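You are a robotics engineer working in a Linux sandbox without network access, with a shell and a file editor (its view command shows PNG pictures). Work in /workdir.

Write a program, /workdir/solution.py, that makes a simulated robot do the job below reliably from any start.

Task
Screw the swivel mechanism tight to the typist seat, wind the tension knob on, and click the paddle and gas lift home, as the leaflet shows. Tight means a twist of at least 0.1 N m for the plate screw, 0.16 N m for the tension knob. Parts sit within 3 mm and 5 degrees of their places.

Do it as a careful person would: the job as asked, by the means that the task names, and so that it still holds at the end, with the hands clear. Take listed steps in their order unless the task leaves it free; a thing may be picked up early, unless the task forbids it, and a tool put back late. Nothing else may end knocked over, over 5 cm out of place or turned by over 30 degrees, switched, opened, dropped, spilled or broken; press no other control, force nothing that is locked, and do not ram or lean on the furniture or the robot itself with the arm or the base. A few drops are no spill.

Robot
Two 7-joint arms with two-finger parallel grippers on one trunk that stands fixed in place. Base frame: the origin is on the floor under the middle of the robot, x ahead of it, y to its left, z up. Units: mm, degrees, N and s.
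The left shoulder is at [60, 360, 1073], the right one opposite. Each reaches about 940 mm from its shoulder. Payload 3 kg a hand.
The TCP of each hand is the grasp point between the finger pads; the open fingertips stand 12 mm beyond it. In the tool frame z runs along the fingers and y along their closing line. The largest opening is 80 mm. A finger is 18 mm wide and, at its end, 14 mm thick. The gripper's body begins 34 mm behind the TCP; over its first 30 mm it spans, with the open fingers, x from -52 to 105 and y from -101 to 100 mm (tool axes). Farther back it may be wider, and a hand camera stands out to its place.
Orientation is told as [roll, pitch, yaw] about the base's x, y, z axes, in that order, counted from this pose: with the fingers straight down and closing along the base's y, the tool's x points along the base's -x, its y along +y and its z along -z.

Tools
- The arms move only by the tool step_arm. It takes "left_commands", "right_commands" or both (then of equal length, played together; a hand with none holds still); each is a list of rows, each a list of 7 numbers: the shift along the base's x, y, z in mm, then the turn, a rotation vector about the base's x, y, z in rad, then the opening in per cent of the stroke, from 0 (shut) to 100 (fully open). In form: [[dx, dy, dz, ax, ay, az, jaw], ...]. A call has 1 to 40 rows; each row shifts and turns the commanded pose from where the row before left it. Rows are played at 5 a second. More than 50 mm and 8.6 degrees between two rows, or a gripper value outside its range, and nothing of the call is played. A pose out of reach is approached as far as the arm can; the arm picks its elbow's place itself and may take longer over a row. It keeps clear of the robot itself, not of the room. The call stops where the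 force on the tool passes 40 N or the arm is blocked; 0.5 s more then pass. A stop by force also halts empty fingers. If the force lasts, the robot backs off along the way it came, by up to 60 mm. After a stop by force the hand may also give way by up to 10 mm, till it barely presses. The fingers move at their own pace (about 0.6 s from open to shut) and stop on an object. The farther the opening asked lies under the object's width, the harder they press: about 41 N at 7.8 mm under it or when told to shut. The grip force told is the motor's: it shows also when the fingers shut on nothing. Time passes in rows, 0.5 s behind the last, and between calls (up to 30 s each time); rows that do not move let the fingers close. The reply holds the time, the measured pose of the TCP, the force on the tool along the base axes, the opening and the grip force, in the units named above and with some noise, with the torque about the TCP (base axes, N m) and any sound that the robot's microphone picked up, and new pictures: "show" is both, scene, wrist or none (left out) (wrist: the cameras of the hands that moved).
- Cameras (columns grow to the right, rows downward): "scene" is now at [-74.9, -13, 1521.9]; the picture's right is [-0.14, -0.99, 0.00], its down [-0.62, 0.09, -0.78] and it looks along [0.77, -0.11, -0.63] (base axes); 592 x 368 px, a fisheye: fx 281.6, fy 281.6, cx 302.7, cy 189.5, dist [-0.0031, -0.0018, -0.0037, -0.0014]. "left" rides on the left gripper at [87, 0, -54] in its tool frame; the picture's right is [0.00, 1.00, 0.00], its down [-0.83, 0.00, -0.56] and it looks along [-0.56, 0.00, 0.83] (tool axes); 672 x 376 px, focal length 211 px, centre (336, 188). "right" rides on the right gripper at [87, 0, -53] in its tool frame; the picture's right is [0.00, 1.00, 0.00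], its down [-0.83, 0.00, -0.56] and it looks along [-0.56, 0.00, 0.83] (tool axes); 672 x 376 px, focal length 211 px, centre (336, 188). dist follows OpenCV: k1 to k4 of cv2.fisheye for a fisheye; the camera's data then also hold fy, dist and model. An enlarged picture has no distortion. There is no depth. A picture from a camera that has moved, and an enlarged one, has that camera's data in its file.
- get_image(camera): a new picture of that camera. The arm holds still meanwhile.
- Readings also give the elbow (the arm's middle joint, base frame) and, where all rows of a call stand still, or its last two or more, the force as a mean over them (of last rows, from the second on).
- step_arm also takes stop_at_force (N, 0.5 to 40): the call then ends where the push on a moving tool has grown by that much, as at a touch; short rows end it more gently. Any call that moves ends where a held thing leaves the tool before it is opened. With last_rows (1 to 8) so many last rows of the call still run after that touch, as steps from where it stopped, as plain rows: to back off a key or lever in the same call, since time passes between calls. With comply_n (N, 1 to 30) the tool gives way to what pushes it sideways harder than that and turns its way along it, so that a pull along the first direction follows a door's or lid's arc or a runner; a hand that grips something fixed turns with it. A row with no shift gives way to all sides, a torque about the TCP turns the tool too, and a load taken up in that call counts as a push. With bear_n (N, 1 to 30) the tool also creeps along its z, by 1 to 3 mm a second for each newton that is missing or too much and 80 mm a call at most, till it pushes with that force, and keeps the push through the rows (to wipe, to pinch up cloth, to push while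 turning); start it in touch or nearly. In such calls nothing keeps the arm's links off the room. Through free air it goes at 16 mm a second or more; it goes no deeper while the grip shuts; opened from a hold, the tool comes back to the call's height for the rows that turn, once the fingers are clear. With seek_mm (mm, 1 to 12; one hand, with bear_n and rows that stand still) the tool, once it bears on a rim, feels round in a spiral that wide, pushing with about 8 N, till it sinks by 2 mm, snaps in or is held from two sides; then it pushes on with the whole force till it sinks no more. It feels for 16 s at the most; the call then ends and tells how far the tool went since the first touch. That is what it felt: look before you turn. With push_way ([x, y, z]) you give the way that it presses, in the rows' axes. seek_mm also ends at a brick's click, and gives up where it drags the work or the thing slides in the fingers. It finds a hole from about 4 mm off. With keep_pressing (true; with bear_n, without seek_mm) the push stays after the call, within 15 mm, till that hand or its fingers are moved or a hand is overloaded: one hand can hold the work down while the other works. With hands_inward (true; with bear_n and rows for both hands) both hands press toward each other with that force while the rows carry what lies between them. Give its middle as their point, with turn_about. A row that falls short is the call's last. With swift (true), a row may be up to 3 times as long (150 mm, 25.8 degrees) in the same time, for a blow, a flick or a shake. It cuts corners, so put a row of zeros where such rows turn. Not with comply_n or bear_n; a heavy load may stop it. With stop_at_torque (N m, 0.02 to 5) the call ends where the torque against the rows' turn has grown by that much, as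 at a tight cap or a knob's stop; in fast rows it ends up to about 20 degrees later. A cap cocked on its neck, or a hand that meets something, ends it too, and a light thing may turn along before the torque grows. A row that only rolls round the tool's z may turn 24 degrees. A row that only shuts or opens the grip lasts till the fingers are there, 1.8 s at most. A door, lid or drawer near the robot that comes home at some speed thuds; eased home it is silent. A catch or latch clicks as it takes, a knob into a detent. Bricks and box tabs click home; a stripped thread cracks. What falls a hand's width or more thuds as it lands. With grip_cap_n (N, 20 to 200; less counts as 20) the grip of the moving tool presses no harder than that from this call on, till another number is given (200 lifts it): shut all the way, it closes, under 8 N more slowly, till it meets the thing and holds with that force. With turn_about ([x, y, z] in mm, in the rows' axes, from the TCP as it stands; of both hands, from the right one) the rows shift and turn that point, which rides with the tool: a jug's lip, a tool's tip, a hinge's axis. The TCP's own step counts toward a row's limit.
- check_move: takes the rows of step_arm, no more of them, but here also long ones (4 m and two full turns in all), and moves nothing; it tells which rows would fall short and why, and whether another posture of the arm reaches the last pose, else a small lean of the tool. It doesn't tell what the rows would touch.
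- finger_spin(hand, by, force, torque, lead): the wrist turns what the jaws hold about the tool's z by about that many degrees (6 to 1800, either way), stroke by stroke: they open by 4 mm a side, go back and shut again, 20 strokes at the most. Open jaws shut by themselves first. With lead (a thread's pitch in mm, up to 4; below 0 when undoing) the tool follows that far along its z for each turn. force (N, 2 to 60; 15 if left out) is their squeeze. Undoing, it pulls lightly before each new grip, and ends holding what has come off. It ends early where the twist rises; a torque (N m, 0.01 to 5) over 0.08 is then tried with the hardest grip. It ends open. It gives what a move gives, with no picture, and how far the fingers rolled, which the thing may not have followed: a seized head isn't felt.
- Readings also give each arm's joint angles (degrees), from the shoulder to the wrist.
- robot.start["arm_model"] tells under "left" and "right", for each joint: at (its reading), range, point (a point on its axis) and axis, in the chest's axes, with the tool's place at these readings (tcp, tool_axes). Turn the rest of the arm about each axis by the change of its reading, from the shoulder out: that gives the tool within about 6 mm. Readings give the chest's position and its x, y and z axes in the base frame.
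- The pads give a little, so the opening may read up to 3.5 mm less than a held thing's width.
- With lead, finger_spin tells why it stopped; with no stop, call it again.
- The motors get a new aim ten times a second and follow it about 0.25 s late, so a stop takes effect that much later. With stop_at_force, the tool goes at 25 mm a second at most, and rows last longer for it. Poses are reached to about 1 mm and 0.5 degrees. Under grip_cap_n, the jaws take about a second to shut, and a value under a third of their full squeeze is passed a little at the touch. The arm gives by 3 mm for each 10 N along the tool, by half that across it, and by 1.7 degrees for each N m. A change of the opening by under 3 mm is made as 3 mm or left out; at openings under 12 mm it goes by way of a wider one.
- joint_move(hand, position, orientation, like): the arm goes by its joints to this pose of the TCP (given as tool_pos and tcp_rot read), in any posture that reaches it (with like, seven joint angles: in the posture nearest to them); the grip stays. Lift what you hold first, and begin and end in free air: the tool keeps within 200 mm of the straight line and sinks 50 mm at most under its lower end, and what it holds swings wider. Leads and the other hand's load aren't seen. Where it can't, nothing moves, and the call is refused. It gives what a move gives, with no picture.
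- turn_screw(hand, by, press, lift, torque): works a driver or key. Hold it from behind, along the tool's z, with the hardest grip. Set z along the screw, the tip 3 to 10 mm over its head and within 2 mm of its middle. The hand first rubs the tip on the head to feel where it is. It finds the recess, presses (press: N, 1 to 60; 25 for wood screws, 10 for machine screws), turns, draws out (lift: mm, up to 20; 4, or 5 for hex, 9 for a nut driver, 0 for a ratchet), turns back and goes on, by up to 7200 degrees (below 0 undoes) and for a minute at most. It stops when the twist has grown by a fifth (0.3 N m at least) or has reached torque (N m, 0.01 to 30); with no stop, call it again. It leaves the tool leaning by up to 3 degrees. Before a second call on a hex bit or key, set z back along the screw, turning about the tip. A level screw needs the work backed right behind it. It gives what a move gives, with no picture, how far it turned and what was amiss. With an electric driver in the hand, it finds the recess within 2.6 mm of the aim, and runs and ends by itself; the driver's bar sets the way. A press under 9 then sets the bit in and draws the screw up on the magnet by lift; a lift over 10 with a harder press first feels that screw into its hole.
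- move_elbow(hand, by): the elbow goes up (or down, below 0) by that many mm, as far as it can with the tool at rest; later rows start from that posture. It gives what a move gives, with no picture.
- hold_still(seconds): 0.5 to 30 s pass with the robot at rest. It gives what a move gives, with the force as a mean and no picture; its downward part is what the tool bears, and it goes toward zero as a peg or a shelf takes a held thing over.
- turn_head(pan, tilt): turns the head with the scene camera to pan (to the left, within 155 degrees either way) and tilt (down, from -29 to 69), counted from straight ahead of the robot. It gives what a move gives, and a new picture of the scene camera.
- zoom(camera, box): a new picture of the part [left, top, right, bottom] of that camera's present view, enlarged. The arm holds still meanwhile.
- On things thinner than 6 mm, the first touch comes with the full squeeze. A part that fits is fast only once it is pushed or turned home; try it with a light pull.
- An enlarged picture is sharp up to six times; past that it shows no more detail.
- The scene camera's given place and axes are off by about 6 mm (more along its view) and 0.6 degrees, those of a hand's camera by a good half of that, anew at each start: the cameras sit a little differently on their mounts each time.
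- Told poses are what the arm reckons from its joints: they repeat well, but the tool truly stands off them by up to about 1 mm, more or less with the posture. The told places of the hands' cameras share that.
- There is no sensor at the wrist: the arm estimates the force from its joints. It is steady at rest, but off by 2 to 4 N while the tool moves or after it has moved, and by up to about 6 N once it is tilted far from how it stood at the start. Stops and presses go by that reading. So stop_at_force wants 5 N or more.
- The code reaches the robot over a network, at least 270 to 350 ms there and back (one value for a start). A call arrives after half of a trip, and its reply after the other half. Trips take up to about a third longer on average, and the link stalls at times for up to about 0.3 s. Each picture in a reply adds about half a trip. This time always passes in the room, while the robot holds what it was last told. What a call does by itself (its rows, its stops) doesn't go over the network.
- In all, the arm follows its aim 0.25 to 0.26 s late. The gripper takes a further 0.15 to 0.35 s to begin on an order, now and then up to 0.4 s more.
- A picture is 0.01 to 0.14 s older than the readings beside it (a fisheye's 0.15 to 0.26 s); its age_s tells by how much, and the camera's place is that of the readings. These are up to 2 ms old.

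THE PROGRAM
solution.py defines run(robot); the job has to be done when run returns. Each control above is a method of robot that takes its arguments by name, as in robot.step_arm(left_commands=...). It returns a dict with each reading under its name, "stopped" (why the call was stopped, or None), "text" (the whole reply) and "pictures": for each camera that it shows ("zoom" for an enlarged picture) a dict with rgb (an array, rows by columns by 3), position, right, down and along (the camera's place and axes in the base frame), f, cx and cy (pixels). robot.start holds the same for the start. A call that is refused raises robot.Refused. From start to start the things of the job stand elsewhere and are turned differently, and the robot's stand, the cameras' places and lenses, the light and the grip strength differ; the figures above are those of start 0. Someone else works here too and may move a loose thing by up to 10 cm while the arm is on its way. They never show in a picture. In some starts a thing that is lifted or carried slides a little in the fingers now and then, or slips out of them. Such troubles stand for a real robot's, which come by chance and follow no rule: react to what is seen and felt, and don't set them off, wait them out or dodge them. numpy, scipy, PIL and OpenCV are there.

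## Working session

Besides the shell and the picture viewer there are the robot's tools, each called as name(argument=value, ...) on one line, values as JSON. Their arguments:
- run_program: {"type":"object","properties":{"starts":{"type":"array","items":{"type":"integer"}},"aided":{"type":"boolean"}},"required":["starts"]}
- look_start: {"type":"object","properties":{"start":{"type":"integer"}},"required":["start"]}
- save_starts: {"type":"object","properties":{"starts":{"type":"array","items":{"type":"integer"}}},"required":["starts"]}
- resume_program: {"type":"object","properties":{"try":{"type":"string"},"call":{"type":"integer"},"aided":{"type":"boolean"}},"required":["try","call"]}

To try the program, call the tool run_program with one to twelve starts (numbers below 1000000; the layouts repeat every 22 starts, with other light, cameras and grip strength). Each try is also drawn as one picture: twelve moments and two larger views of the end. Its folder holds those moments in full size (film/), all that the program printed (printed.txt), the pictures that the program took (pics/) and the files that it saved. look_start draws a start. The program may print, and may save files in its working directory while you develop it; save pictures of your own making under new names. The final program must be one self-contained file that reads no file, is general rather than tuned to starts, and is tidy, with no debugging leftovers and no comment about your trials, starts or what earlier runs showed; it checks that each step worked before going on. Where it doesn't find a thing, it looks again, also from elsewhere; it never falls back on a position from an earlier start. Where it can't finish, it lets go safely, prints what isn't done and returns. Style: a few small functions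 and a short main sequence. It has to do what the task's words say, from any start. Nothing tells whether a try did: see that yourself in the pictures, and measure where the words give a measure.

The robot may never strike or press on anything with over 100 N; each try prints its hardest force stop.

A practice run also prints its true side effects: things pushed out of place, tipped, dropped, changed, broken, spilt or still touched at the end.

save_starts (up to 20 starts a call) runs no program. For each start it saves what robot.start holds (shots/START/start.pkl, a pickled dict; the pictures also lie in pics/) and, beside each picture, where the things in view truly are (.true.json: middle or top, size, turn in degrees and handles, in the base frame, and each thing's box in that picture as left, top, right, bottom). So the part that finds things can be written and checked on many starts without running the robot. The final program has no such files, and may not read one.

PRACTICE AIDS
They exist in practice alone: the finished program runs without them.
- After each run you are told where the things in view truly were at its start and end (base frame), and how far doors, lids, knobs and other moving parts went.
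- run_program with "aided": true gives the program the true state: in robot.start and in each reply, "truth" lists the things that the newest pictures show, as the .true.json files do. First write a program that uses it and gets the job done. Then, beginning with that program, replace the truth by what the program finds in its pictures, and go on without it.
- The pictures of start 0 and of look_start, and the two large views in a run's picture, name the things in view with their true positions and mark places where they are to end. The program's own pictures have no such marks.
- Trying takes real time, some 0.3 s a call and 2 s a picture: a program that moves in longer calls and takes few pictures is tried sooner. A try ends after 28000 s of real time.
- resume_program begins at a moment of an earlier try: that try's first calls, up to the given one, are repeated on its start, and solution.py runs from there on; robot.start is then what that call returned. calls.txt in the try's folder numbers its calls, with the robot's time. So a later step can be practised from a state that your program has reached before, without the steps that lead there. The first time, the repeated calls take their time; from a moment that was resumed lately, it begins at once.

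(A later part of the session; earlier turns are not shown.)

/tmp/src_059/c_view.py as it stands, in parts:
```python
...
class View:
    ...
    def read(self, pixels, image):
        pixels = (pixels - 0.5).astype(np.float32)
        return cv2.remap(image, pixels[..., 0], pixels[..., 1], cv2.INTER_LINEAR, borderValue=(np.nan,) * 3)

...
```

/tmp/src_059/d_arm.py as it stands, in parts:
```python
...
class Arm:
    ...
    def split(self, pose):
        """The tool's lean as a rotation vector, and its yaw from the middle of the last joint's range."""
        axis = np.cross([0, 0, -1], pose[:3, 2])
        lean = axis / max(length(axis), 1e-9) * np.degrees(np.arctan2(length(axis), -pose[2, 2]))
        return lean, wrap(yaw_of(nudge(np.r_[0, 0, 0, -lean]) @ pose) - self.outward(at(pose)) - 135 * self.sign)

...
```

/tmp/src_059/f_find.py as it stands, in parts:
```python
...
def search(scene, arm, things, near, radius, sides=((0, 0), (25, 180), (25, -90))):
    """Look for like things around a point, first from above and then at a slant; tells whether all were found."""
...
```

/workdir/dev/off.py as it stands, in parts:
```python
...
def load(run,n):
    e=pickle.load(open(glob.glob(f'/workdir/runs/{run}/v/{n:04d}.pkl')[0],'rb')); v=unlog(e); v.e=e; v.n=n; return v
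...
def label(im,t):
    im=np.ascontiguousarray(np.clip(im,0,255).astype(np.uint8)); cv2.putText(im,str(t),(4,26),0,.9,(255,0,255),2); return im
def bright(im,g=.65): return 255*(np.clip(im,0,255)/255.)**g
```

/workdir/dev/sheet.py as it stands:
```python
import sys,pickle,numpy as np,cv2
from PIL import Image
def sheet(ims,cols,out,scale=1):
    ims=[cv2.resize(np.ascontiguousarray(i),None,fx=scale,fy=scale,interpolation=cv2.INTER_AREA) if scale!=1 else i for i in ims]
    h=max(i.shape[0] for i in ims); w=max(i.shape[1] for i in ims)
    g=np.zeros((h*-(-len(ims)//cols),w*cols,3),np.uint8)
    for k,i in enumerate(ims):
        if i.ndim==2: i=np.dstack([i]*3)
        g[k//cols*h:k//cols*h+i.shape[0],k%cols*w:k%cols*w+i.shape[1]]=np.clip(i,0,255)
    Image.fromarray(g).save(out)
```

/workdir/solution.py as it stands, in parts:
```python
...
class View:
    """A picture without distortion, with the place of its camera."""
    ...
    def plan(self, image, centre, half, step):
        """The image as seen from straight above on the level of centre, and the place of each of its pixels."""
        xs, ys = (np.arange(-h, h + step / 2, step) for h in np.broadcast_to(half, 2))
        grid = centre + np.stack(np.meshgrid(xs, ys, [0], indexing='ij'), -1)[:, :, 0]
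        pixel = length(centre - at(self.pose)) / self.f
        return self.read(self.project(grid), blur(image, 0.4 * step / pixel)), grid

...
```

run_program(starts=[79,80,81,82,83,85,87,88,89,90,91,92])

```text
start 79: the program ran to its end; ended at 2147 s after 752 calls; force stops 1, the hardest at 40 N; side effects: none; picture: runs/059_start79/film.png
truly, at the start (base frame, mm): typist seat middle [770.0, 95.0, 767.0], turned -88.0 degrees; swivel mechanism middle [673.0, 412.0, 770.0], turned -8.0 degrees; plate screw middle [697.0, -178.0, 744.0], turned 160.0 degrees; plate screw middle [735.0, -229.0, 744.0], turned -35.0 degrees; plate screw middle [568.0, -39.0, 744.0], turned -123.0 degrees; plate screw middle [739.0, -110.0, 744.0], turned 168.0 degrees; tension knob middle [910.0, 342.0, 754.0], turned 143.0 degrees; lever paddle middle [931.0, 499.0, 750.0], turned -148.0 degrees; short gas lift middle [552.0, -244.0, 766.0], turned -98.0 degrees; electric cross screwdriver middle [805.0, -163.0, 899.0], turned -90.0 degrees; cross screwdriver middle [805.0, -248.0, 841.0], turned -90.0 degrees; way bar (green end pushed in: it drives in; red: o middle [800.0, -163.0, 848.0], slid to 5.0 (shut -5.0, open 5.0); electric cross screwdriver shaft middle [806.0, -163.0, 795.0], turned to -0.0 degrees (shut 0.0, open 360.0)
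truly, at the end (base frame, mm): typist seat middle [651.0, 75.0, 767.0], turned -89.0 degrees; swivel mechanism middle [651.0, 52.0, 825.0], turned -89.0 degrees; plate screw middle [592.0, 131.0, 793.0], turned 17.0 degrees; plate screw middle [708.0, 146.0, 793.0], turned 15.0 degrees; plate screw middle [710.0, 6.0, 793.0], turned -7.0 degrees; tension knob middle [609.0, 75.0, 856.0], turned 167.0 degrees; lever paddle middle [651.0, -80.0, 831.0], turned -89.0 degrees; short gas lift middle [678.0, 76.0, 923.0], turned 149.0 degrees
truly, parts that move: way bar (green end pushed in: it drives in; red: o slides from -5 (shut) to 5 (open) mm: 5 at the start, 5 to 5 on the way, 5 at the end; electric cross screwdriver shaft turns from 0 (shut) to 360 (open) degrees: -0 at the start, -32859.6 to -0 on the way, -32859.6 at the end
wind_knob: the knob is no longer where it was
The seat is assembled.

start 80: the program ran to its end; ended at 1605 s after 581 calls; force stops 2, the hardest at 41 N; side effects: none; picture: runs/059_start80/film.png
truly, at the start (base frame, mm): typist seat middle [771.0, 41.0, 767.0], turned -85.0 degrees; swivel mechanism middle [704.0, 390.0, 770.0], turned -130.0 degrees; plate screw middle [604.0, -226.0, 744.0], turned -16.0 degrees; plate screw middle [688.0, -224.0, 744.0], turned 137.0 degrees; plate screw middle [557.0, -231.0, 744.0], turned 102.0 degrees; plate screw middle [689.0, -294.0, 744.0], turned -159.0 degrees; tension knob middle [935.0, 274.0, 754.0], turned -11.0 degrees; lever paddle middle [887.0, 412.0, 750.0], turned -120.0 degrees; short gas lift middle [573.0, -348.0, 765.0], turned -43.0 degrees; electric cross screwdriver middle [805.0, -213.0, 899.0], turned -90.0 degrees; cross screwdriver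 middle [805.0, -298.0, 841.0], turned -90.0 degrees; way bar (green end pushed in: it drives in; red: o middle [800.0, -213.0, 848.0], slid to 5.0 (shut -5.0, open 5.0); electric cross screwdriver shaft middle [806.0, -213.0, 795.0], turned to -0.0 degrees (shut 0.0, open 360.0)
truly, at the end (base frame, mm): typist seat middle [661.0, 38.0, 767.0], turned -86.0 degrees; swivel mechanism middle [663.0, 15.0, 825.0], turned -86.0 degrees; plate screw middle [599.0, 90.0, 793.0], turned 37.0 degrees; plate screw middle [724.0, -27.0, 793.0], turned 113.0 degrees; plate screw middle [607.0, -22.0, 793.0], turned 123.0 degrees; plate screw middle [714.0, 112.0, 793.0], turned 35.0 degrees; tension knob middle [619.0, 35.0, 855.0], turned -83.0 degrees; lever paddle middle [670.0, -117.0, 831.0], turned -86.0 degrees; short gas lift middle [688.0, 40.0, 923.0], turned -121.0 degrees
truly, parts that move: way bar (green end pushed in: it drives in; red: o slides from -5 (shut) to 5 (open) mm: 5 at the start, 5 to 5 on the way, 5 at the end; electric cross screwdriver shaft turns from 0 (shut) to 360 (open) degrees: -0 at the start, -8196.8 to 0.1 on the way, -8196.8 at the end
fit_paddle: the paddle is no longer where it was
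The seat is assembled.

start 81: the program ran to its end; ended at 1487 s after 551 calls; force stops 0; side effects: none; picture: runs/059_start81/film.png
truly, at the start (base frame, mm): typist seat middle [717.0, 42.0, 767.0], turned -84.0 degrees; swivel mechanism middle [644.0, 353.0, 770.0], turned -8.0 degrees; plate screw middle [530.0, -259.0, 744.0], turned 179.0 degrees; plate screw middle [542.0, -314.0, 744.0], turned -169.0 degrees; plate screw middle [551.0, -400.0, 744.0], turned -138.0 degrees; plate screw middle [618.0, -189.0, 744.0], turned 16.0 degrees; tension knob middle [805.0, 411.0, 754.0], turned 175.0 degrees; lever paddle middle [933.0, 377.0, 750.0], turned 94.0 degrees; short gas lift middle [632.0, -392.0, 837.0], turned 30.0 degrees; electric cross screwdriver middle [805.0, -262.0, 899.0], turned -90.0 degrees; cross screwdriver middle [805.0, -347.0, 841.0], turned -90.0 degrees; way bar (green end pushed in: it drives in; red: o middle [800.0, -262.0, 848.0], slid to 5.0 (shut -5.0, open 5.0); electric cross screwdriver shaft middle [806.0, -262.0, 795.0], turned to -0.0 degrees (shut 0.0, open 360.0)
truly, at the end (base frame, mm): typist seat middle [653.0, 43.0, 767.0], turned -85.0 degrees; swivel mechanism middle [656.0, 20.0, 825.0], turned -85.0 degrees; plate screw middle [590.0, 94.0, 793.0], turned 6.0 degrees; plate screw middle [704.0, 118.0, 793.0], turned -2.0 degrees; plate screw middle [600.0, -18.0, 793.0], turned 115.0 degrees; tension knob middle [612.0, 40.0, 855.0], turned -13.0 degrees; lever paddle middle [666.0, -111.0, 831.0], turned -84.0 degrees; short gas lift middle [681.0, 46.0, 923.0], turned 60.0 degrees
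truly, parts that move: way bar (green end pushed in: it drives in; red: o slides from -5 (shut) to 5 (open) mm: 5 at the start, 5 to 5 on the way, 5 at the end; electric cross screwdriver shaft turns from 0 (shut) to 360 (open) degrees: -0 at the start, -8084 to -0 on the way, -8084 at the end
The seat is assembled.

start 82: the program ran to its end; ended at 1632 s after 581 calls; force stops 1, the hardest at 42 N; side effects: none; picture: runs/059_start82/film.png
truly, at the start (base frame, mm): typist seat middle [761.0, 104.0, 767.0], turned -98.0 degrees; swivel mechanism middle [654.0, 452.0, 770.0], turned -121.0 degrees; plate screw middle [712.0, -247.0, 744.0], turned -139.0 degrees; plate screw middle [676.0, -238.0, 744.0], turned -130.0 degrees; plate screw middle [707.0, -194.0, 744.0], turned -65.0 degrees; plate screw middle [556.0, -179.0, 744.0], turned -133.0 degrees; tension knob middle [920.0, 391.0, 754.0], turned -5.0 degrees; lever paddle middle [863.0, 502.0, 750.0], turned 45.0 degrees; short gas lift middle [612.0, -313.0, 765.0], turned -13.0 degrees; cross screwdriver middle [805.0, -247.0, 841.0], turned -90.0 degrees; electric cross screwdriver middle [805.0, -162.0, 899.0], turned -90.0 degrees; way bar (green end pushed in: it drives in; red: o middle [800.0, -162.0, 848.0], slid to 5.0 (shut -5.0, open 5.0); electric cross screwdriver shaft middle [806.0, -162.0, 795.0], turned to -0.0 degrees (shut 0.0, open 360.0)
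truly, at the end (base frame, mm): typist seat middle [644.0, 74.0, 767.0], turned -99.0 degrees; swivel mechanism middle [641.0, 51.0, 825.0], turned -99.0 degrees; plate screw middle [595.0, 138.0, 793.0], turned 3.0 degrees; plate screw middle [578.0, 28.0, 793.0], turned -45.0 degrees; plate screw middle [712.0, 135.0, 793.0], turned 5.0 degrees; plate screw middle [691.0, -4.0, 793.0], turned 144.0 degrees; tension knob middle [603.0, 81.0, 855.0], turned 49.0 degrees; lever paddle middle [620.0, -79.0, 831.0], turned -98.0 degrees; short gas lift middle [671.0, 70.0, 923.0], turned -135.0 degrees
truly, parts that move: way bar (green end pushed in: it drives in; red: o slides from -5 (shut) to 5 (open) mm: 5 at the start, 5 to 5 on the way, 5 at the end; electric cross screwdriver shaft turns from 0 (shut) to 360 (open) degrees: -0 at the start, -35368 to -0 on the way, -35368 at the end
fit_paddle: the paddle is no longer where it was
The seat is assembled.

start 83: the program ran to its end; ended at 1711 s after 654 calls; force stops 1, the hardest at 40 N; side effects: none; picture: runs/059_start83/film.png
truly, at the start (base frame, mm): typist seat middle [759.0, -38.0, 767.0], turned -86.0 degrees; swivel mechanism middle [659.0, 249.0, 770.0], turned -5.0 degrees; plate screw middle [550.0, -44.0, 744.0], turned -108.0 degrees; plate screw middle [555.0, -132.0, 744.0], turned 179.0 degrees; plate screw middle [555.0, -90.0, 744.0], turned -113.0 degrees; plate screw middle [560.0, -437.0, 744.0], turned 120.0 degrees; tension knob middle [851.0, 215.0, 754.0], turned -180.0 degrees; lever paddle middle [869.0, 304.0, 750.0], turned -132.0 degrees; short gas lift middle [673.0, -465.0, 765.0], turned -117.0 degrees; electric cross screwdriver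 middle [805.0, -313.0, 899.0], turned -90.0 degrees; way bar (green end pushed in: it drives in; red: o middle [800.0, -313.0, 848.0], slid to 5.0 (shut -5.0, open 5.0); cross screwdriver middle [805.0, -398.0, 841.0], turned -90.0 degrees; electric cross screwdriver shaft middle [806.0, -313.0, 795.0], turned to -0.0 degrees (shut 0.0, open 360.0); fibre washer middle [701.0, 490.0, 757.0], turned -90.0 degrees; spindle bush middle [591.0, 505.0, 757.0], turned -90.0 degrees
truly, at the end (base frame, mm): typist seat middle [661.0, -37.0, 767.0], turned -88.0 degrees; swivel mechanism middle [662.0, -60.0, 825.0], turned -89.0 degrees; plate screw middle [605.0, -94.0, 793.0], turned 55.0 degrees; plate screw middle [721.0, -105.0, 793.0], turned 173.0 degrees; plate screw middle [717.0, 35.0, 793.0], turned -41.0 degrees; tension knob middle [619.0, -37.0, 855.0], turned 154.0 degrees; lever paddle middle [662.0, -191.0, 831.0], turned -88.0 degrees; short gas lift middle [688.0, -35.0, 923.0], turned 163.0 degrees
truly, parts that move: way bar (green end pushed in: it drives in; red: o slides from -5 (shut) to 5 (open) mm: 5 at the start, 5 to 5 on the way, 5 at the end; electric cross screwdriver shaft turns from 0 (shut) to 360 (open) degrees: -0 at the start, -7643.9 to -0 on the way, -7643.9 at the end
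The seat is assembled.

start 85: the program ran to its end; ended at 1697 s after 588 calls; force stops 0; side effects: none; picture: runs/059_start85/film.png
truly, at the start (base frame, mm): typist seat middle [759.0, -38.0, 767.0], turned -89.0 degrees; swivel mechanism middle [615.0, 284.0, 770.0], turned -106.0 degrees; plate screw middle [570.0, 17.0, 744.0], turned -90.0 degrees; plate screw middle [570.0, -246.0, 744.0], turned -171.0 degrees; plate screw middle [547.0, -341.0, 744.0], turned 110.0 degrees; plate screw middle [656.0, -452.0, 744.0], turned -145.0 degrees; tension knob middle [833.0, 391.0, 754.0], turned -86.0 degrees; lever paddle middle [853.0, 244.0, 750.0], turned 29.0 degrees; short gas lift middle [726.0, -361.0, 765.0], turned 82.0 degrees; electric cross screwdriver middle [805.0, -313.0, 899.0], turned -90.0 degrees; way bar (green end pushed in: it drives in; red: o middle [800.0, -313.0, 848.0], slid to 5.0 (shut -5.0, open 5.0); cross screwdriver middle [805.0, -398.0, 841.0], turned -90.0 degrees; electric cross screwdriver shaft middle [806.0, -313.0, 795.0], turned to -0.0 degrees (shut 0.0, open 360.0); spindle bush middle [591.0, 505.0, 757.0], turned -90.0 degrees; fibre washer middle [701.0, 490.0, 757.0], turned -90.0 degrees
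truly, at the end (base frame, mm): typist seat middle [647.0, -39.0, 767.0], turned -89.0 degrees; swivel mechanism middle [647.0, -62.0, 825.0], turned -89.0 degrees; plate screw middle [706.0, -108.0, 793.0], turned 145.0 degrees; plate screw middle [588.0, 17.0, 793.0], turned 26.0 degrees; tension knob middle [605.0, -39.0, 855.0], turned -41.0 degrees; lever paddle middle [647.0, -194.0, 831.0], turned -89.0 degrees; short gas lift middle [674.0, -38.0, 923.0], turned -140.0 degrees
truly, parts that move: way bar (green end pushed in: it drives in; red: o slides from -5 (shut) to 5 (open) mm: 5 at the start, 5 to 5 on the way, 5 at the end; electric cross screwdriver shaft turns from 0 (shut) to 360 (open) degrees: -0 at the start, -7713.1 to -0 on the way, -7713.1 at the end
The seat is assembled.

start 87: the program ran to its end; ended at 1602 s after 554 calls; force stops 1, the hardest at 40 N; side effects: none; picture: runs/059_start87/film.png
truly, at the start (base frame, mm): typist seat middle [775.0, -26.0, 767.0], turned -88.0 degrees; swivel mechanism middle [684.0, 344.0, 770.0], turned -83.0 degrees; plate screw middle [564.0, -27.0, 744.0], turned -163.0 degrees; plate screw middle [571.0, -394.0, 744.0], turned -170.0 degrees; plate screw middle [557.0, 75.0, 744.0], turned -116.0 degrees; plate screw middle [570.0, -79.0, 744.0], turned 150.0 degrees; tension knob middle [817.0, 379.0, 754.0], turned -115.0 degrees; lever paddle middle [855.0, 270.0, 750.0], turned 12.0 degrees; short gas lift middle [689.0, -304.0, 767.0], turned -102.0 degrees; electric cross screwdriver middle [805.0, -263.0, 899.0], turned -90.0 degrees; way bar (green end pushed in: it drives in; red: o middle [800.0, -263.0, 848.0], slid to 5.0 (shut -5.0, open 5.0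); cross screwdriver middle [805.0, -348.0, 841.0], turned -90.0 degrees; electric cross screwdriver shaft middle [806.0, -263.0, 795.0], turned to -0.0 degrees (shut 0.0, open 360.0)
truly, at the end (base frame, mm): typist seat middle [647.0, -26.0, 767.0], turned -89.0 degrees; swivel mechanism middle [648.0, -50.0, 825.0], turned -88.0 degrees; plate screw middle [704.0, 45.0, 793.0], turned -14.0 degrees; plate screw middle [590.0, -83.0, 793.0], turned 109.0 degrees; plate screw middle [589.0, 29.0, 793.0], turned 19.0 degrees; plate screw middle [706.0, -95.0, 793.0], turned 143.0 degrees; tension knob middle [606.0, -27.0, 855.0], turned -142.0 degrees; lever paddle middle [650.0, -182.0, 831.0], turned -88.0 degrees; short gas lift middle [674.0, -25.0, 923.0], turned 158.0 degrees
truly, parts that move: way bar (green end pushed in: it drives in; red: o slides from -5 (shut) to 5 (open) mm: 5 at the start, 5 to 5 on the way, 5 at the end; electric cross screwdriver shaft turns from 0 (shut) to 360 (open) degrees: -0 at the start, -8212.9 to -0 on the way, -8212.9 at the end
The seat is assembled.

start 88: the program ran to its end; ended at 4134 s after 1786 calls; force stops 0; side effects: none; picture: runs/059_start88/film.png
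truly, at the start (base frame, mm): typist seat middle [781.0, -90.0, 767.0], turned -90.0 degrees; swivel mechanism middle [672.0, 225.0, 770.0], turned 93.0 degrees; plate screw middle [659.0, -526.0, 744.0], turned -157.0 degrees; plate screw middle [725.0, -443.0, 744.0], turned 134.0 degrees; plate screw middle [579.0, -351.0, 744.0], turned -137.0 degrees; plate screw middle [584.0, -174.0, 744.0], turned -163.0 degrees; tension knob middle [833.0, 153.0, 754.0], turned 145.0 degrees; lever paddle middle [816.0, 296.0, 750.0], turned -133.0 degrees; short gas lift middle [786.0, -383.0, 765.0], turned 2.0 degrees; electric cross screwdriver middle [855.0, -362.0, 899.0], turned -90.0 degrees; way bar (green end pushed in: it drives in; red: o middle [850.0, -362.0, 848.0], slid to 5.0 (shut -5.0, open 5.0)
truly, at the end (base frame, mm): typist seat middle [688.0, -93.0, 767.0], turned -90.0 degrees; swivel mechanism middle [693.0, -74.0, 825.0], turned -119.0 degrees; plate screw middle [567.0, -7.0, 799.0], turned 48.0 degrees; plate screw middle [565.0, -134.0, 799.0], turned 48.0 degrees; plate screw middle [564.0, -49.0, 799.0], turned -56.0 degrees; plate screw middle [746.0, -163.0, 798.0], turned -103.0 degrees; tension knob middle [833.0, 153.0, 754.0], turned 145.0 degrees; lever paddle middle [816.0, 296.0, 750.0], turned -133.0 degrees; short gas lift middle [786.0, -383.0, 765.0], turned 2.0 degrees
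truly, parts that move: way bar (green end pushed in: it drives in; red: o slides from -5 (shut) to 5 (open) mm: 5 at the start, 5 to 5 on the way, 5 at the end; electric cross screwdriver shaft turns from 0 (shut) to 360 (open) degrees: -0 at the start, -0 to -0 on the way, -0 at the end
set_screws: no hand finds a way to bring a screw to its hole
set_screws: the holes of the mechanism did not come over the inserts
set_screws: the holes of the mechanism did not come over the inserts
set_screws: the holes of the mechanism did not come over the inserts
set_screws: the holes of the mechanism did not come over the inserts
set_screws: the holes of the mechanism did not come over the inserts
set_screws: the holes of the mechanism did not come over the inserts
set_screws: the holes of the mechanism did not come over the inserts
set_screws: the holes of the mechanism did not come over the inserts
set_screws: the holes of the mechanism did not come over the inserts
Not done: stand the screws in their holes; drive the screws tight; wind the tension knob on; click the paddle home; click the gas lift home

start 89: the program ran to its end; ended at 1648 s after 630 calls; force stops 0; side effects: none; picture: runs/059_start89/film.png
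truly, at the start (base frame, mm): typist seat middle [709.0, -17.0, 767.0], turned 2.0 degrees; swivel mechanism middle [671.0, 340.0, 770.0], turned 111.0 degrees; plate screw middle [661.0, -338.0, 744.0], turned -180.0 degrees; plate screw middle [609.0, -425.0, 744.0], turned -109.0 degrees; plate screw middle [702.0, -294.0, 744.0], turned 171.0 degrees; plate screw middle [540.0, -260.0, 744.0], turned -154.0 degrees; tension knob middle [911.0, 380.0, 754.0], turned 124.0 degrees; lever paddle middle [820.0, 344.0, 750.0], turned -84.0 degrees; short gas lift middle [540.0, -334.0, 765.0], turned 39.0 degrees; electric cross screwdriver middle [805.0, -263.0, 899.0], turned -90.0 degrees; way bar (green end pushed in: it drives in; red: o middle [800.0, -263.0, 848.0], slid to 5.0 (shut -5.0, open 5.0); cross screwdriver middle [805.0, -348.0, 841.0], turned -90.0 degrees; electric cross screwdriver shaft middle [806.0, -263.0, 795.0], turned to -0.0 degrees (shut 0.0, open 360.0)
truly, at the end (base frame, mm): typist seat middle [656.0, -21.0, 767.0], turned 1.0 degrees; swivel mechanism middle [680.0, -20.0, 825.0], turned 1.0 degrees; plate screw middle [584.0, 36.0, 793.0], turned 17.0 degrees; plate screw middle [713.0, -77.0, 793.0], turned -169.0 degrees; plate screw middle [601.0, -80.0, 793.0], turned 132.0 degrees; plate screw middle [724.0, 39.0, 793.0], turned -7.0 degrees; tension knob middle [657.0, -63.0, 855.0], turned 127.0 degrees; lever paddle middle [811.0, -20.0, 831.0], turned 1.0 degrees; short gas lift middle [655.0, 6.0, 923.0], turned -125.0 degrees
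truly, parts that move: way bar (green end pushed in: it drives in; red: o slides from -5 (shut) to 5 (open) mm: 5 at the start, 5 to 5 on the way, 5 at the end; electric cross screwdriver shaft turns from 0 (shut) to 360 (open) degrees: -0 at the start, -16758.3 to -0 on the way, -16758.2 at the end
The seat is assembled.

start 90: the program ran to its end; ended at 1746 s after 639 calls; force stops 0; side effects: none; picture: runs/059_start90/film.png
truly, at the start (base frame, mm): typist seat middle [707.0, -31.0, 767.0], turned -90.0 degrees; swivel mechanism middle [691.0, 297.0, 770.0], turned -117.0 degrees; plate screw middle [532.0, -314.0, 744.0], turned -173.0 degrees; plate screw middle [556.0, -402.0, 744.0], turned -104.0 degrees; plate screw middle [725.0, -293.0, 744.0], turned -80.0 degrees; tension knob middle [897.0, 356.0, 754.0], turned -65.0 degrees; lever paddle middle [898.0, 259.0, 750.0], turned -80.0 degrees; short gas lift middle [647.0, -422.0, 765.0], turned -125.0 degrees; electric cross screwdriver middle [805.0, -262.0, 899.0], turned -90.0 degrees; cross screwdriver middle [805.0, -347.0, 841.0], turned -90.0 degrees; way bar (green end pushed in: it drives in; red: o middle [800.0, -262.0, 848.0], slid to 5.0 (shut -5.0, open 5.0); electric cross screwdriver shaft middle [806.0, -262.0, 795.0], turned to -0.0 degrees (shut 0.0, open 360.0)
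truly, at the end (base frame, mm): typist seat middle [656.0, 38.0, 767.0], turned -96.0 degrees; swivel mechanism middle [654.0, 15.0, 825.0], turned -96.0 degrees; plate screw middle [604.0, 100.0, 793.0], turned -22.0 degrees; plate screw middle [593.0, -11.0, 793.0], turned 114.0 degrees; plate screw middle [707.0, -37.0, 793.0], turned 128.0 degrees; plate screw middle [721.0, 102.0, 793.0], turned -8.0 degrees; tension knob middle [615.0, 43.0, 855.0], turned -99.0 degrees; lever paddle middle [640.0, -116.0, 831.0], turned -95.0 degrees; short gas lift middle [684.0, 36.0, 923.0], turned -180.0 degrees
truly, parts that move: way bar (green end pushed in: it drives in; red: o slides from -5 (shut) to 5 (open) mm: 5 at the start, 5 to 5 on the way, 5 at the end; electric cross screwdriver shaft turns from 0 (shut) to 360 (open) degrees: -0 at the start, -8053.5 to -0 on the way, -8053.5 at the end
wind_knob: the knob is no longer where it was
The seat is assembled.

start 91: the program ran to its end; ended at 1797 s after 676 calls; force stops 0; side effects: none; picture: runs/059_start91/film.png
truly, at the start (base frame, mm): typist seat middle [768.0, -82.0, 767.0], turned -94.0 degrees; swivel mechanism middle [678.0, 225.0, 770.0], turned -172.0 degrees; plate screw middle [539.0, -375.0, 744.0], turned -49.0 degrees; plate screw middle [628.0, -510.0, 744.0], turned 36.0 degrees; plate screw middle [567.0, -521.0, 744.0], turned -149.0 degrees; tension knob middle [847.0, 159.0, 754.0], turned -132.0 degrees; lever paddle middle [895.0, 248.0, 750.0], turned -10.0 degrees; short gas lift middle [718.0, -408.0, 837.0], turned -176.0 degrees; electric cross screwdriver middle [805.0, -362.0, 899.0], turned -90.0 degrees; way bar (green end pushed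 in: it drives in; red: o middle [800.0, -362.0, 848.0], slid to 5.0 (shut -5.0, open 5.0); cross screwdriver middle [805.0, -447.0, 841.0], turned -90.0 degrees
truly, at the end (base frame, mm): typist seat middle [659.0, -85.0, 767.0], turned -95.0 degrees; swivel mechanism middle [656.0, -108.0, 825.0], turned -95.0 degrees; plate screw middle [596.0, -134.0, 793.0], turned 94.0 degrees; plate screw middle [710.0, -159.0, 793.0], turned 130.0 degrees; plate screw middle [607.0, -23.0, 793.0], turned 64.0 degrees; tension knob middle [617.0, -81.0, 855.0], turned -165.0 degrees; lever paddle middle [642.0, -239.0, 831.0], turned -95.0 degrees; short gas lift middle [685.0, -87.0, 923.0], turned -161.0 degrees; stool castor middle [597.0, 537.0, 782.0], turned -90.0 degrees
truly, parts that move: way bar (green end pushed in: it drives in; red: o slides from -5 (shut) to 5 (open) mm: 5 at the start, 5 to 5 on the way, 5 at the end; electric cross screwdriver shaft turns from 0 (shut) to 360 (open) degrees: -0 at the start, -7642.3 to -0 on the way, -7642.3 at the end
set_screws: the right hand was stopped: stopped in row 13 (right hand): the held thing left the tool; the commanded pose is now the measured one
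set_screws: the right hand was stopped: stopped in row 11 (right hand): the held thing left the tool; the commanded pose is now the measured one
set_screws: the fingers missed the screw
The seat is assembled.

start 92: the program ran to its end; ended at 1751 s after 607 calls; force stops 0; side effects: none; picture: runs/059_start92/film.png
truly, at the start (base frame, mm): typist seat middle [718.0, 70.0, 767.0], turned -89.0 degrees; swivel mechanism middle [677.0, 403.0, 770.0], turned 45.0 degrees; plate screw middle [718.0, -317.0, 744.0], turned -177.0 degrees; plate screw middle [553.0, -229.0, 744.0], turned 162.0 degrees; plate screw middle [726.0, -282.0, 744.0], turned -96.0 degrees; plate screw middle [739.0, -189.0, 744.0], turned 79.0 degrees; tension knob middle [845.0, 315.0, 754.0], turned -85.0 degrees; lever paddle middle [904.0, 393.0, 750.0], turned -159.0 degrees; short gas lift middle [605.0, -359.0, 765.0], turned 121.0 degrees; electric cross screwdriver middle [805.0, -213.0, 899.0], turned -90.0 degrees; cross screwdriver middle [805.0, -298.0, 841.0], turned -90.0 degrees; way bar (green end pushed in: it drives in; red: o middle [800.0, -213.0, 848.0], slid to 5.0 (shut -5.0, open 5.0); electric cross screwdriver shaft middle [806.0, -213.0, 795.0], turned to -0.0 degrees (shut 0.0, open 360.0)
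truly, at the end (base frame, mm): typist seat middle [659.0, 67.0, 767.0], turned -91.0 degrees; swivel mechanism middle [658.0, 44.0, 825.0], turned -91.0 degrees; plate screw middle [718.0, 136.0, 793.0], turned -60.0 degrees; plate screw middle [602.0, 124.0, 793.0], turned -18.0 degrees; plate screw middle [600.0, 12.0, 793.0], turned -38.0 degrees; plate screw middle [716.0, -4.0, 793.0], turned -155.0 degrees; tension knob middle [617.0, 68.0, 855.0], turned -112.0 degrees; lever paddle middle [654.0, -88.0, 831.0], turned -91.0 degrees; short gas lift middle [686.0, 67.0, 923.0], turned -168.0 degrees
truly, parts that move: way bar (green end pushed in: it drives in; red: o slides from -5 (shut) to 5 (open) mm: 5 at the start, 5 to 5 on the way, 5 at the end; electric cross screwdriver shaft turns from 0 (shut) to 360 (open) degrees: -0 at the start, -28753.5 to -0 on the way, -28753.5 at the end
lay_screws: the screw is no longer where it was
The seat is assembled.
```

```bash
cd /workdir; cp solution.py /tmp/solution_059.py; ls runs/059_start88 runs/059_start88/film; ls runs/059_start88/pics | wc -l; ls runs/059_start88/pics | head -6; ls runs/059_start88/pics | tail -4; cat runs/059_start88/pics/$(ls runs/059_start88/pics | grep json | sed -n 20p) | head -c 700
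```

```text
runs/059_start88:
calls.txt
film
film.png
pics
printed.txt
solution.py

runs/059_start88/film:
00_0s.png
01_79s.png
02_185s.png
03_366s.png
04_721s.png
05_1002s.png
06_1522s.png
07_2082s.png
08_2700s.png
09_3153s.png
10_3685s.png
11_4134s.png
868
000_left.json
000_left.png
000_right.json
000_right.png
000_scene.json
000_scene.png
992_zoom.json
992_zoom.png
994_zoom.json
994_zoom.png
{"position": [647.9, -48.0, 1023.6], "right": [0.8134, 0.3989, 0.4233], "down": [0.1281, -0.8327, 0.5385], "along": [0.5674, -0.3838, -0.7285], "f": 407.8, "cx": 338.2, "cy": 296.8, "age_s": 0.115}
```

View /workdir/runs/059_start88/film.png

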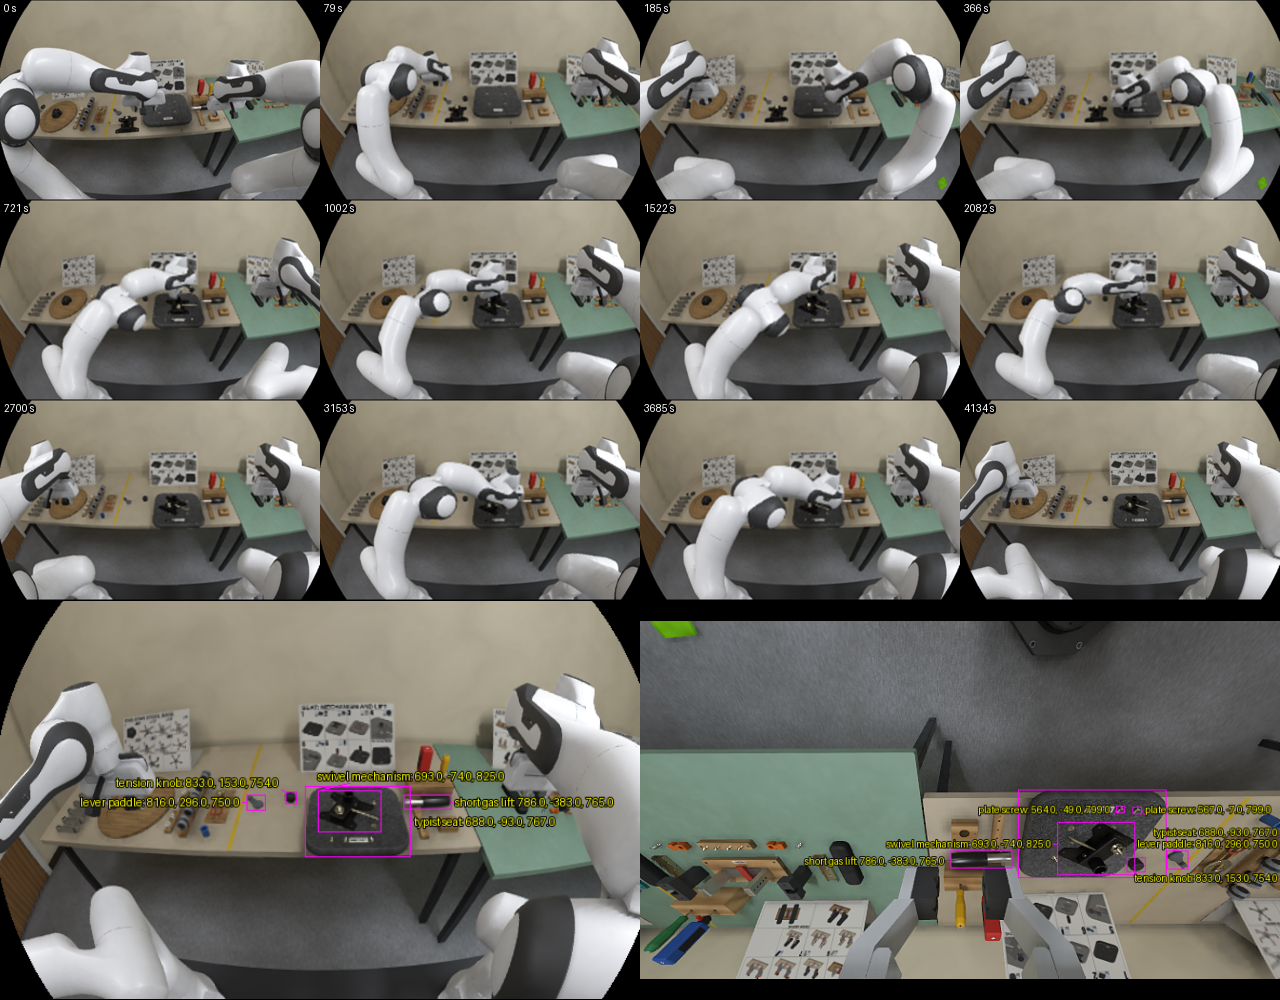

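```bash
cd /workdir; python3 - <<'E'
import json,glob,re
T={int(l.split()[0]):(float(l.split()[1]),l.split()[3]) for l in open('runs/059_start88/calls.txt') if l[0].isdigit()}
fs=sorted((int(re.search(r'(\d+)_zoom',f)[1]),f) for f in glob.glob('runs/059_start88/pics/*_zoom.json'))
for n,f in fs:
    if 530<T[n][0]<1100:
        j=json.load(open(f)); print(n,T[n][0],[round(x) for x in j['position']],round(j['f']),end=' | ')
print()
print([(n,t) for n,(t,c) in T.items() if c in('check_move','joint_move') and 530<t<1100])
E
```

```text
216 547.9 [658, -170, 970] 922 | 218 552.7 [794, -84, 1068] 442 | 221 557.0 [689, -37, 1130] 371 | 235 591.9 [687, -105, 1068] 442 | 238 596.8 [656, 201, 1101] 359 | 240 600.8 [680, -105, 1067] 438 | 244 613.2 [685, 278, 887] 211 | 261 657.3 [674, -114, 1157] 374 | 263 660.4 [625, -42, 945] 1266 | 265 663.7 [635, -151, 944] 1266 | 267 672.7 [751, -163, 946] 1266 | 269 676.1 [753, -23, 945] 1266 | 281 696.4 [676, -108, 1157] 360 | 283 705.7 [625, -41, 946] 1266 | 285 708.9 [635, -149, 945] 1266 | 288 712.7 [754, -168, 1005] 1266 | 290 723.4 [751, -26, 945] 1266 | 302 739.9 [677, -109, 1157] 359 | 305 745.2 [625, -44, 945] 1266 | 307 749.1 [636, -151, 944] 1266 | 309 758.5 [754, -168, 1006] 1266 | 311 761.6 [751, -26, 946] 1266 | 326 790.6 [675, -114, 1156] 375 | 328 791.5 [625, -44, 945] 1266 | 330 792.3 [636, -151, 944] 1266 | 332 793.2 [755, -168, 1006] 1266 | 334 799.6 [752, -26, 946] 1266 | 352 858.8 [675, -115, 1157] 375 | 354 862.0 [627, -44, 945] 1266 | 356 870.3 [637, -151, 945] 1266 | 359 874.5 [755, -168, 1006] 1266 | 361 879.8 [752, -26, 946] 1266 | 364 891.0 [675, -84, 1158] 362 | 366 897.7 [746, -157, 947] 1266 | 368 901.3 [558, -168, 968] 911 | 386 944.3 [553, -179, 968] 898 | 391 956.5 [679, -72, 1158] 377 | 393 959.0 [750, -157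, 946] 1266 | 395 961.5 [556, -167, 968] 911 | 400 972.7 [488, -177, 922] 1038 | 407 989.1 [702, -249, 902] 1266 | 408 991.8 [702, -249, 902] 1266 | 418 1010.5 [757, -164, 946] 1266 | 420 1013.8 [710, -94, 1158] 362 | 422 1017.2 [850, -94, 1122] 373 | 424 1022.6 [622, -62, 946] 1266 | 427 1026.8 [720, -42, 1156] 359 | 429 1035.1 [720, -52, 1156] 359 | 431 1038.1 [692, 27, 946] 1266 | 433 1041.3 [630, -66, 945] 1266 | 435 1049.9 [718, -142, 945] 1266 | 437 1053.1 [812, -11, 943] 1266 | 453 1094.6 [713, -30, 1156] 371 | 455 1098.1 [682, 20, 945] 1266 | Traceback (most recent call last):
  File "<stdin>", line 5, in <module>
KeyError: 1791
```

```bash
cd /workdir; cat > /tmp/s.py <<'E'
exec(open('/workdir/dev/off.py').read())
from PIL import Image
ns=[int(a) for a in sys.argv[1:]]
sheet([label(bright(np.array(Image.open(f'runs/059_start88/pics/{n:03d}_zoom.png').convert('RGB'))),n) for n in ns],4,'/tmp/a.png',0.55)
E
python3 /tmp/s.py 352 354 356 359 361 364 366 368 386 391 393 395 400 407 408 418 420 422 424 427; sed -n 362,428p runs/059_start88/calls.txt | awk '{printf "%s:%s:%s ", $1,$2,$4}'
```

```text
362:886.5:step_arm 363:888.9:step_arm 364:891.0:step_arm 365:893.0:step_arm 366:897.7:step_arm 367:898.0:zoom 368:901.3:step_arm 369:901.8:zoom 370:904.9:step_arm 371:905.3:zoom 372:914.5:step_arm 373:914.8:zoom 374:921.1:step_arm 375:927.6:step_arm 376:928.0:zoom 377:930.9:step_arm 378:931.4:zoom 379:935.1:step_arm 380:935.5:zoom 381:938.0:step_arm 382:938.3:zoom 383:940.8:step_arm 384:941.3:zoom 385:944.0:step_arm 386:944.3:zoom 387:950.6:step_arm 388:952.7:step_arm 389:953.9:step_arm 390:955.2:step_arm 391:956.5:step_arm 392:957.7:step_arm 393:959.0:step_arm 394:960.2:step_arm 395:961.5:step_arm 396:963.5:step_arm 397:964.8:step_arm 398:966.9:step_arm 399:968.7:step_arm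 400:972.7:step_arm 401:973.1:zoom 402:976.4:step_arm 403:976.7:zoom 404:986.1:step_arm 405:986.4:zoom 406:988.8:step_arm 407:989.1:zoom 408:991.8:step_arm 409:992.2:zoom 410:999.4:step_arm 411:1001.5:step_arm 412:1002.9:step_arm 413:1004.1:step_arm 414:1005.4:step_arm 415:1006.7:step_arm 416:1007.9:step_arm 417:1009.2:step_arm 418:1010.5:step_arm 419:1011.7:step_arm 420:1013.8:step_arm 421:1015.2:step_arm 422:1017.2:step_arm 423:1019.1:step_arm 424:1022.6:step_arm 425:1023.0:zoom 426:1026.4:step_arm 427:1026.8:zoom 428:1034.7:step_arm 
```

View /tmp/a.png

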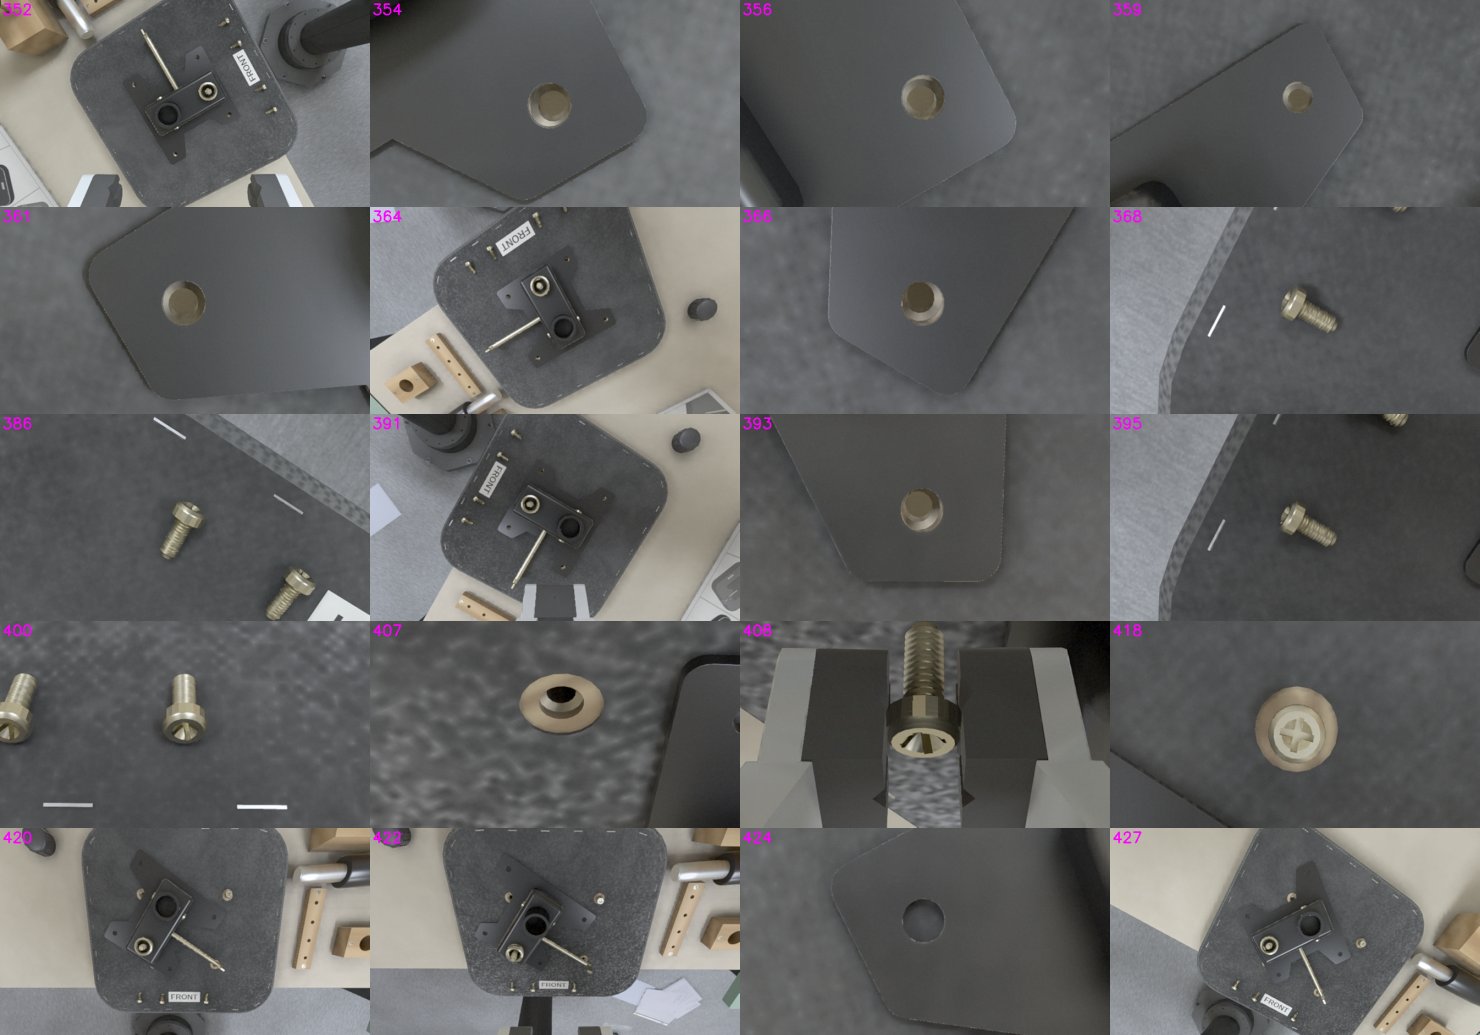

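```bash
cd /workdir; cat > /tmp/s.py <<'E'
exec(open('/workdir/dev/off.py').read())
from PIL import Image
import json,re
ims=[];ends=[]
seat={79:(651,75),80:(661,38),81:(653,43),82:(644,74),83:(661,-37),85:(647,-39),87:(647,-26),89:(656,-21),90:(656,38),91:(659,-85),92:(659,67)}
for s,c in seat.items():
    fs=sorted(glob.glob(f'runs/059_start{s}/pics/*_zoom.json'),key=lambda f:int(re.search(r'(\d+)_zoom',f)[1]))
    for f in fs[::-1]:
        j=json.load(open(f))
        if j['position'][2]>1100 and np.hypot(*(np.array(j['position'][:2])-c))<90 and j['along'][2]<-.93: break
    j['rgb']=np.array(Image.open(f[:-4]+'png').convert('RGB')); v=View(j)
    im,_=v.plan(v.rgb,np.array([*c,800.]),(125,125),0.7)
    ims.append(label(bright(np.nan_to_num(im)[::-1,::-1]),s))
    e=np.array(Image.open(f'runs/059_start{s}/film.png').convert('RGB'))[700:920,170:470]
    ends.append(label(e,s))
sheet(ims,4,'/tmp/a.png',1); sheet(ends,4,'/tmp/b.png',1.2)
E
python3 /tmp/s.py; cmp solution.py runs/059_start92/solution.py && cat src/*.py | cmp - solution.py && echo same; grep -n -i "open(\|pickle\|truth\|start [0-9]\|layout\|debug\|TODO" solution.py; grep -n "#" solution.py | grep -v -- "-----" | cut -c1-150; grep -c "print(" solution.py
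```

```text
same
1255:def pulls_into_open(scene, arm, thing):
1279:    for pull, lean, offset, yaw in product(pulls_into_open(scene, arm, thing)[:4], LEANS, offsets, range(0, 360, 15)):
1297:    goals = [(shift(*pull) @ lift.pose, rank - 10) for rank, pull in enumerate(pulls_into_open(scene, arm, lift))]
115:# pieces: convex point sets that make up its outline; rests: the ways it lies on a level;
116:# grain: its finest detail; sure: the share of its outline that a picture has to show;
117:# faint: the share that is worth a second look, on the bench and on the dark seat
120:# The hands keep MARGIN from all things; the tops of the bench and the seat are drawn that much too low.
148:# How a knob and a paddle may lie after a fall, and how a paddle is set down so that it tips onto its underside.
155:# What is fixed to the bench, counted from the point of the bench under the electric driver.
1048:# pose: the tool in the part's frame; opening: before the fingers shut; widths: the least and most they then read
2
```

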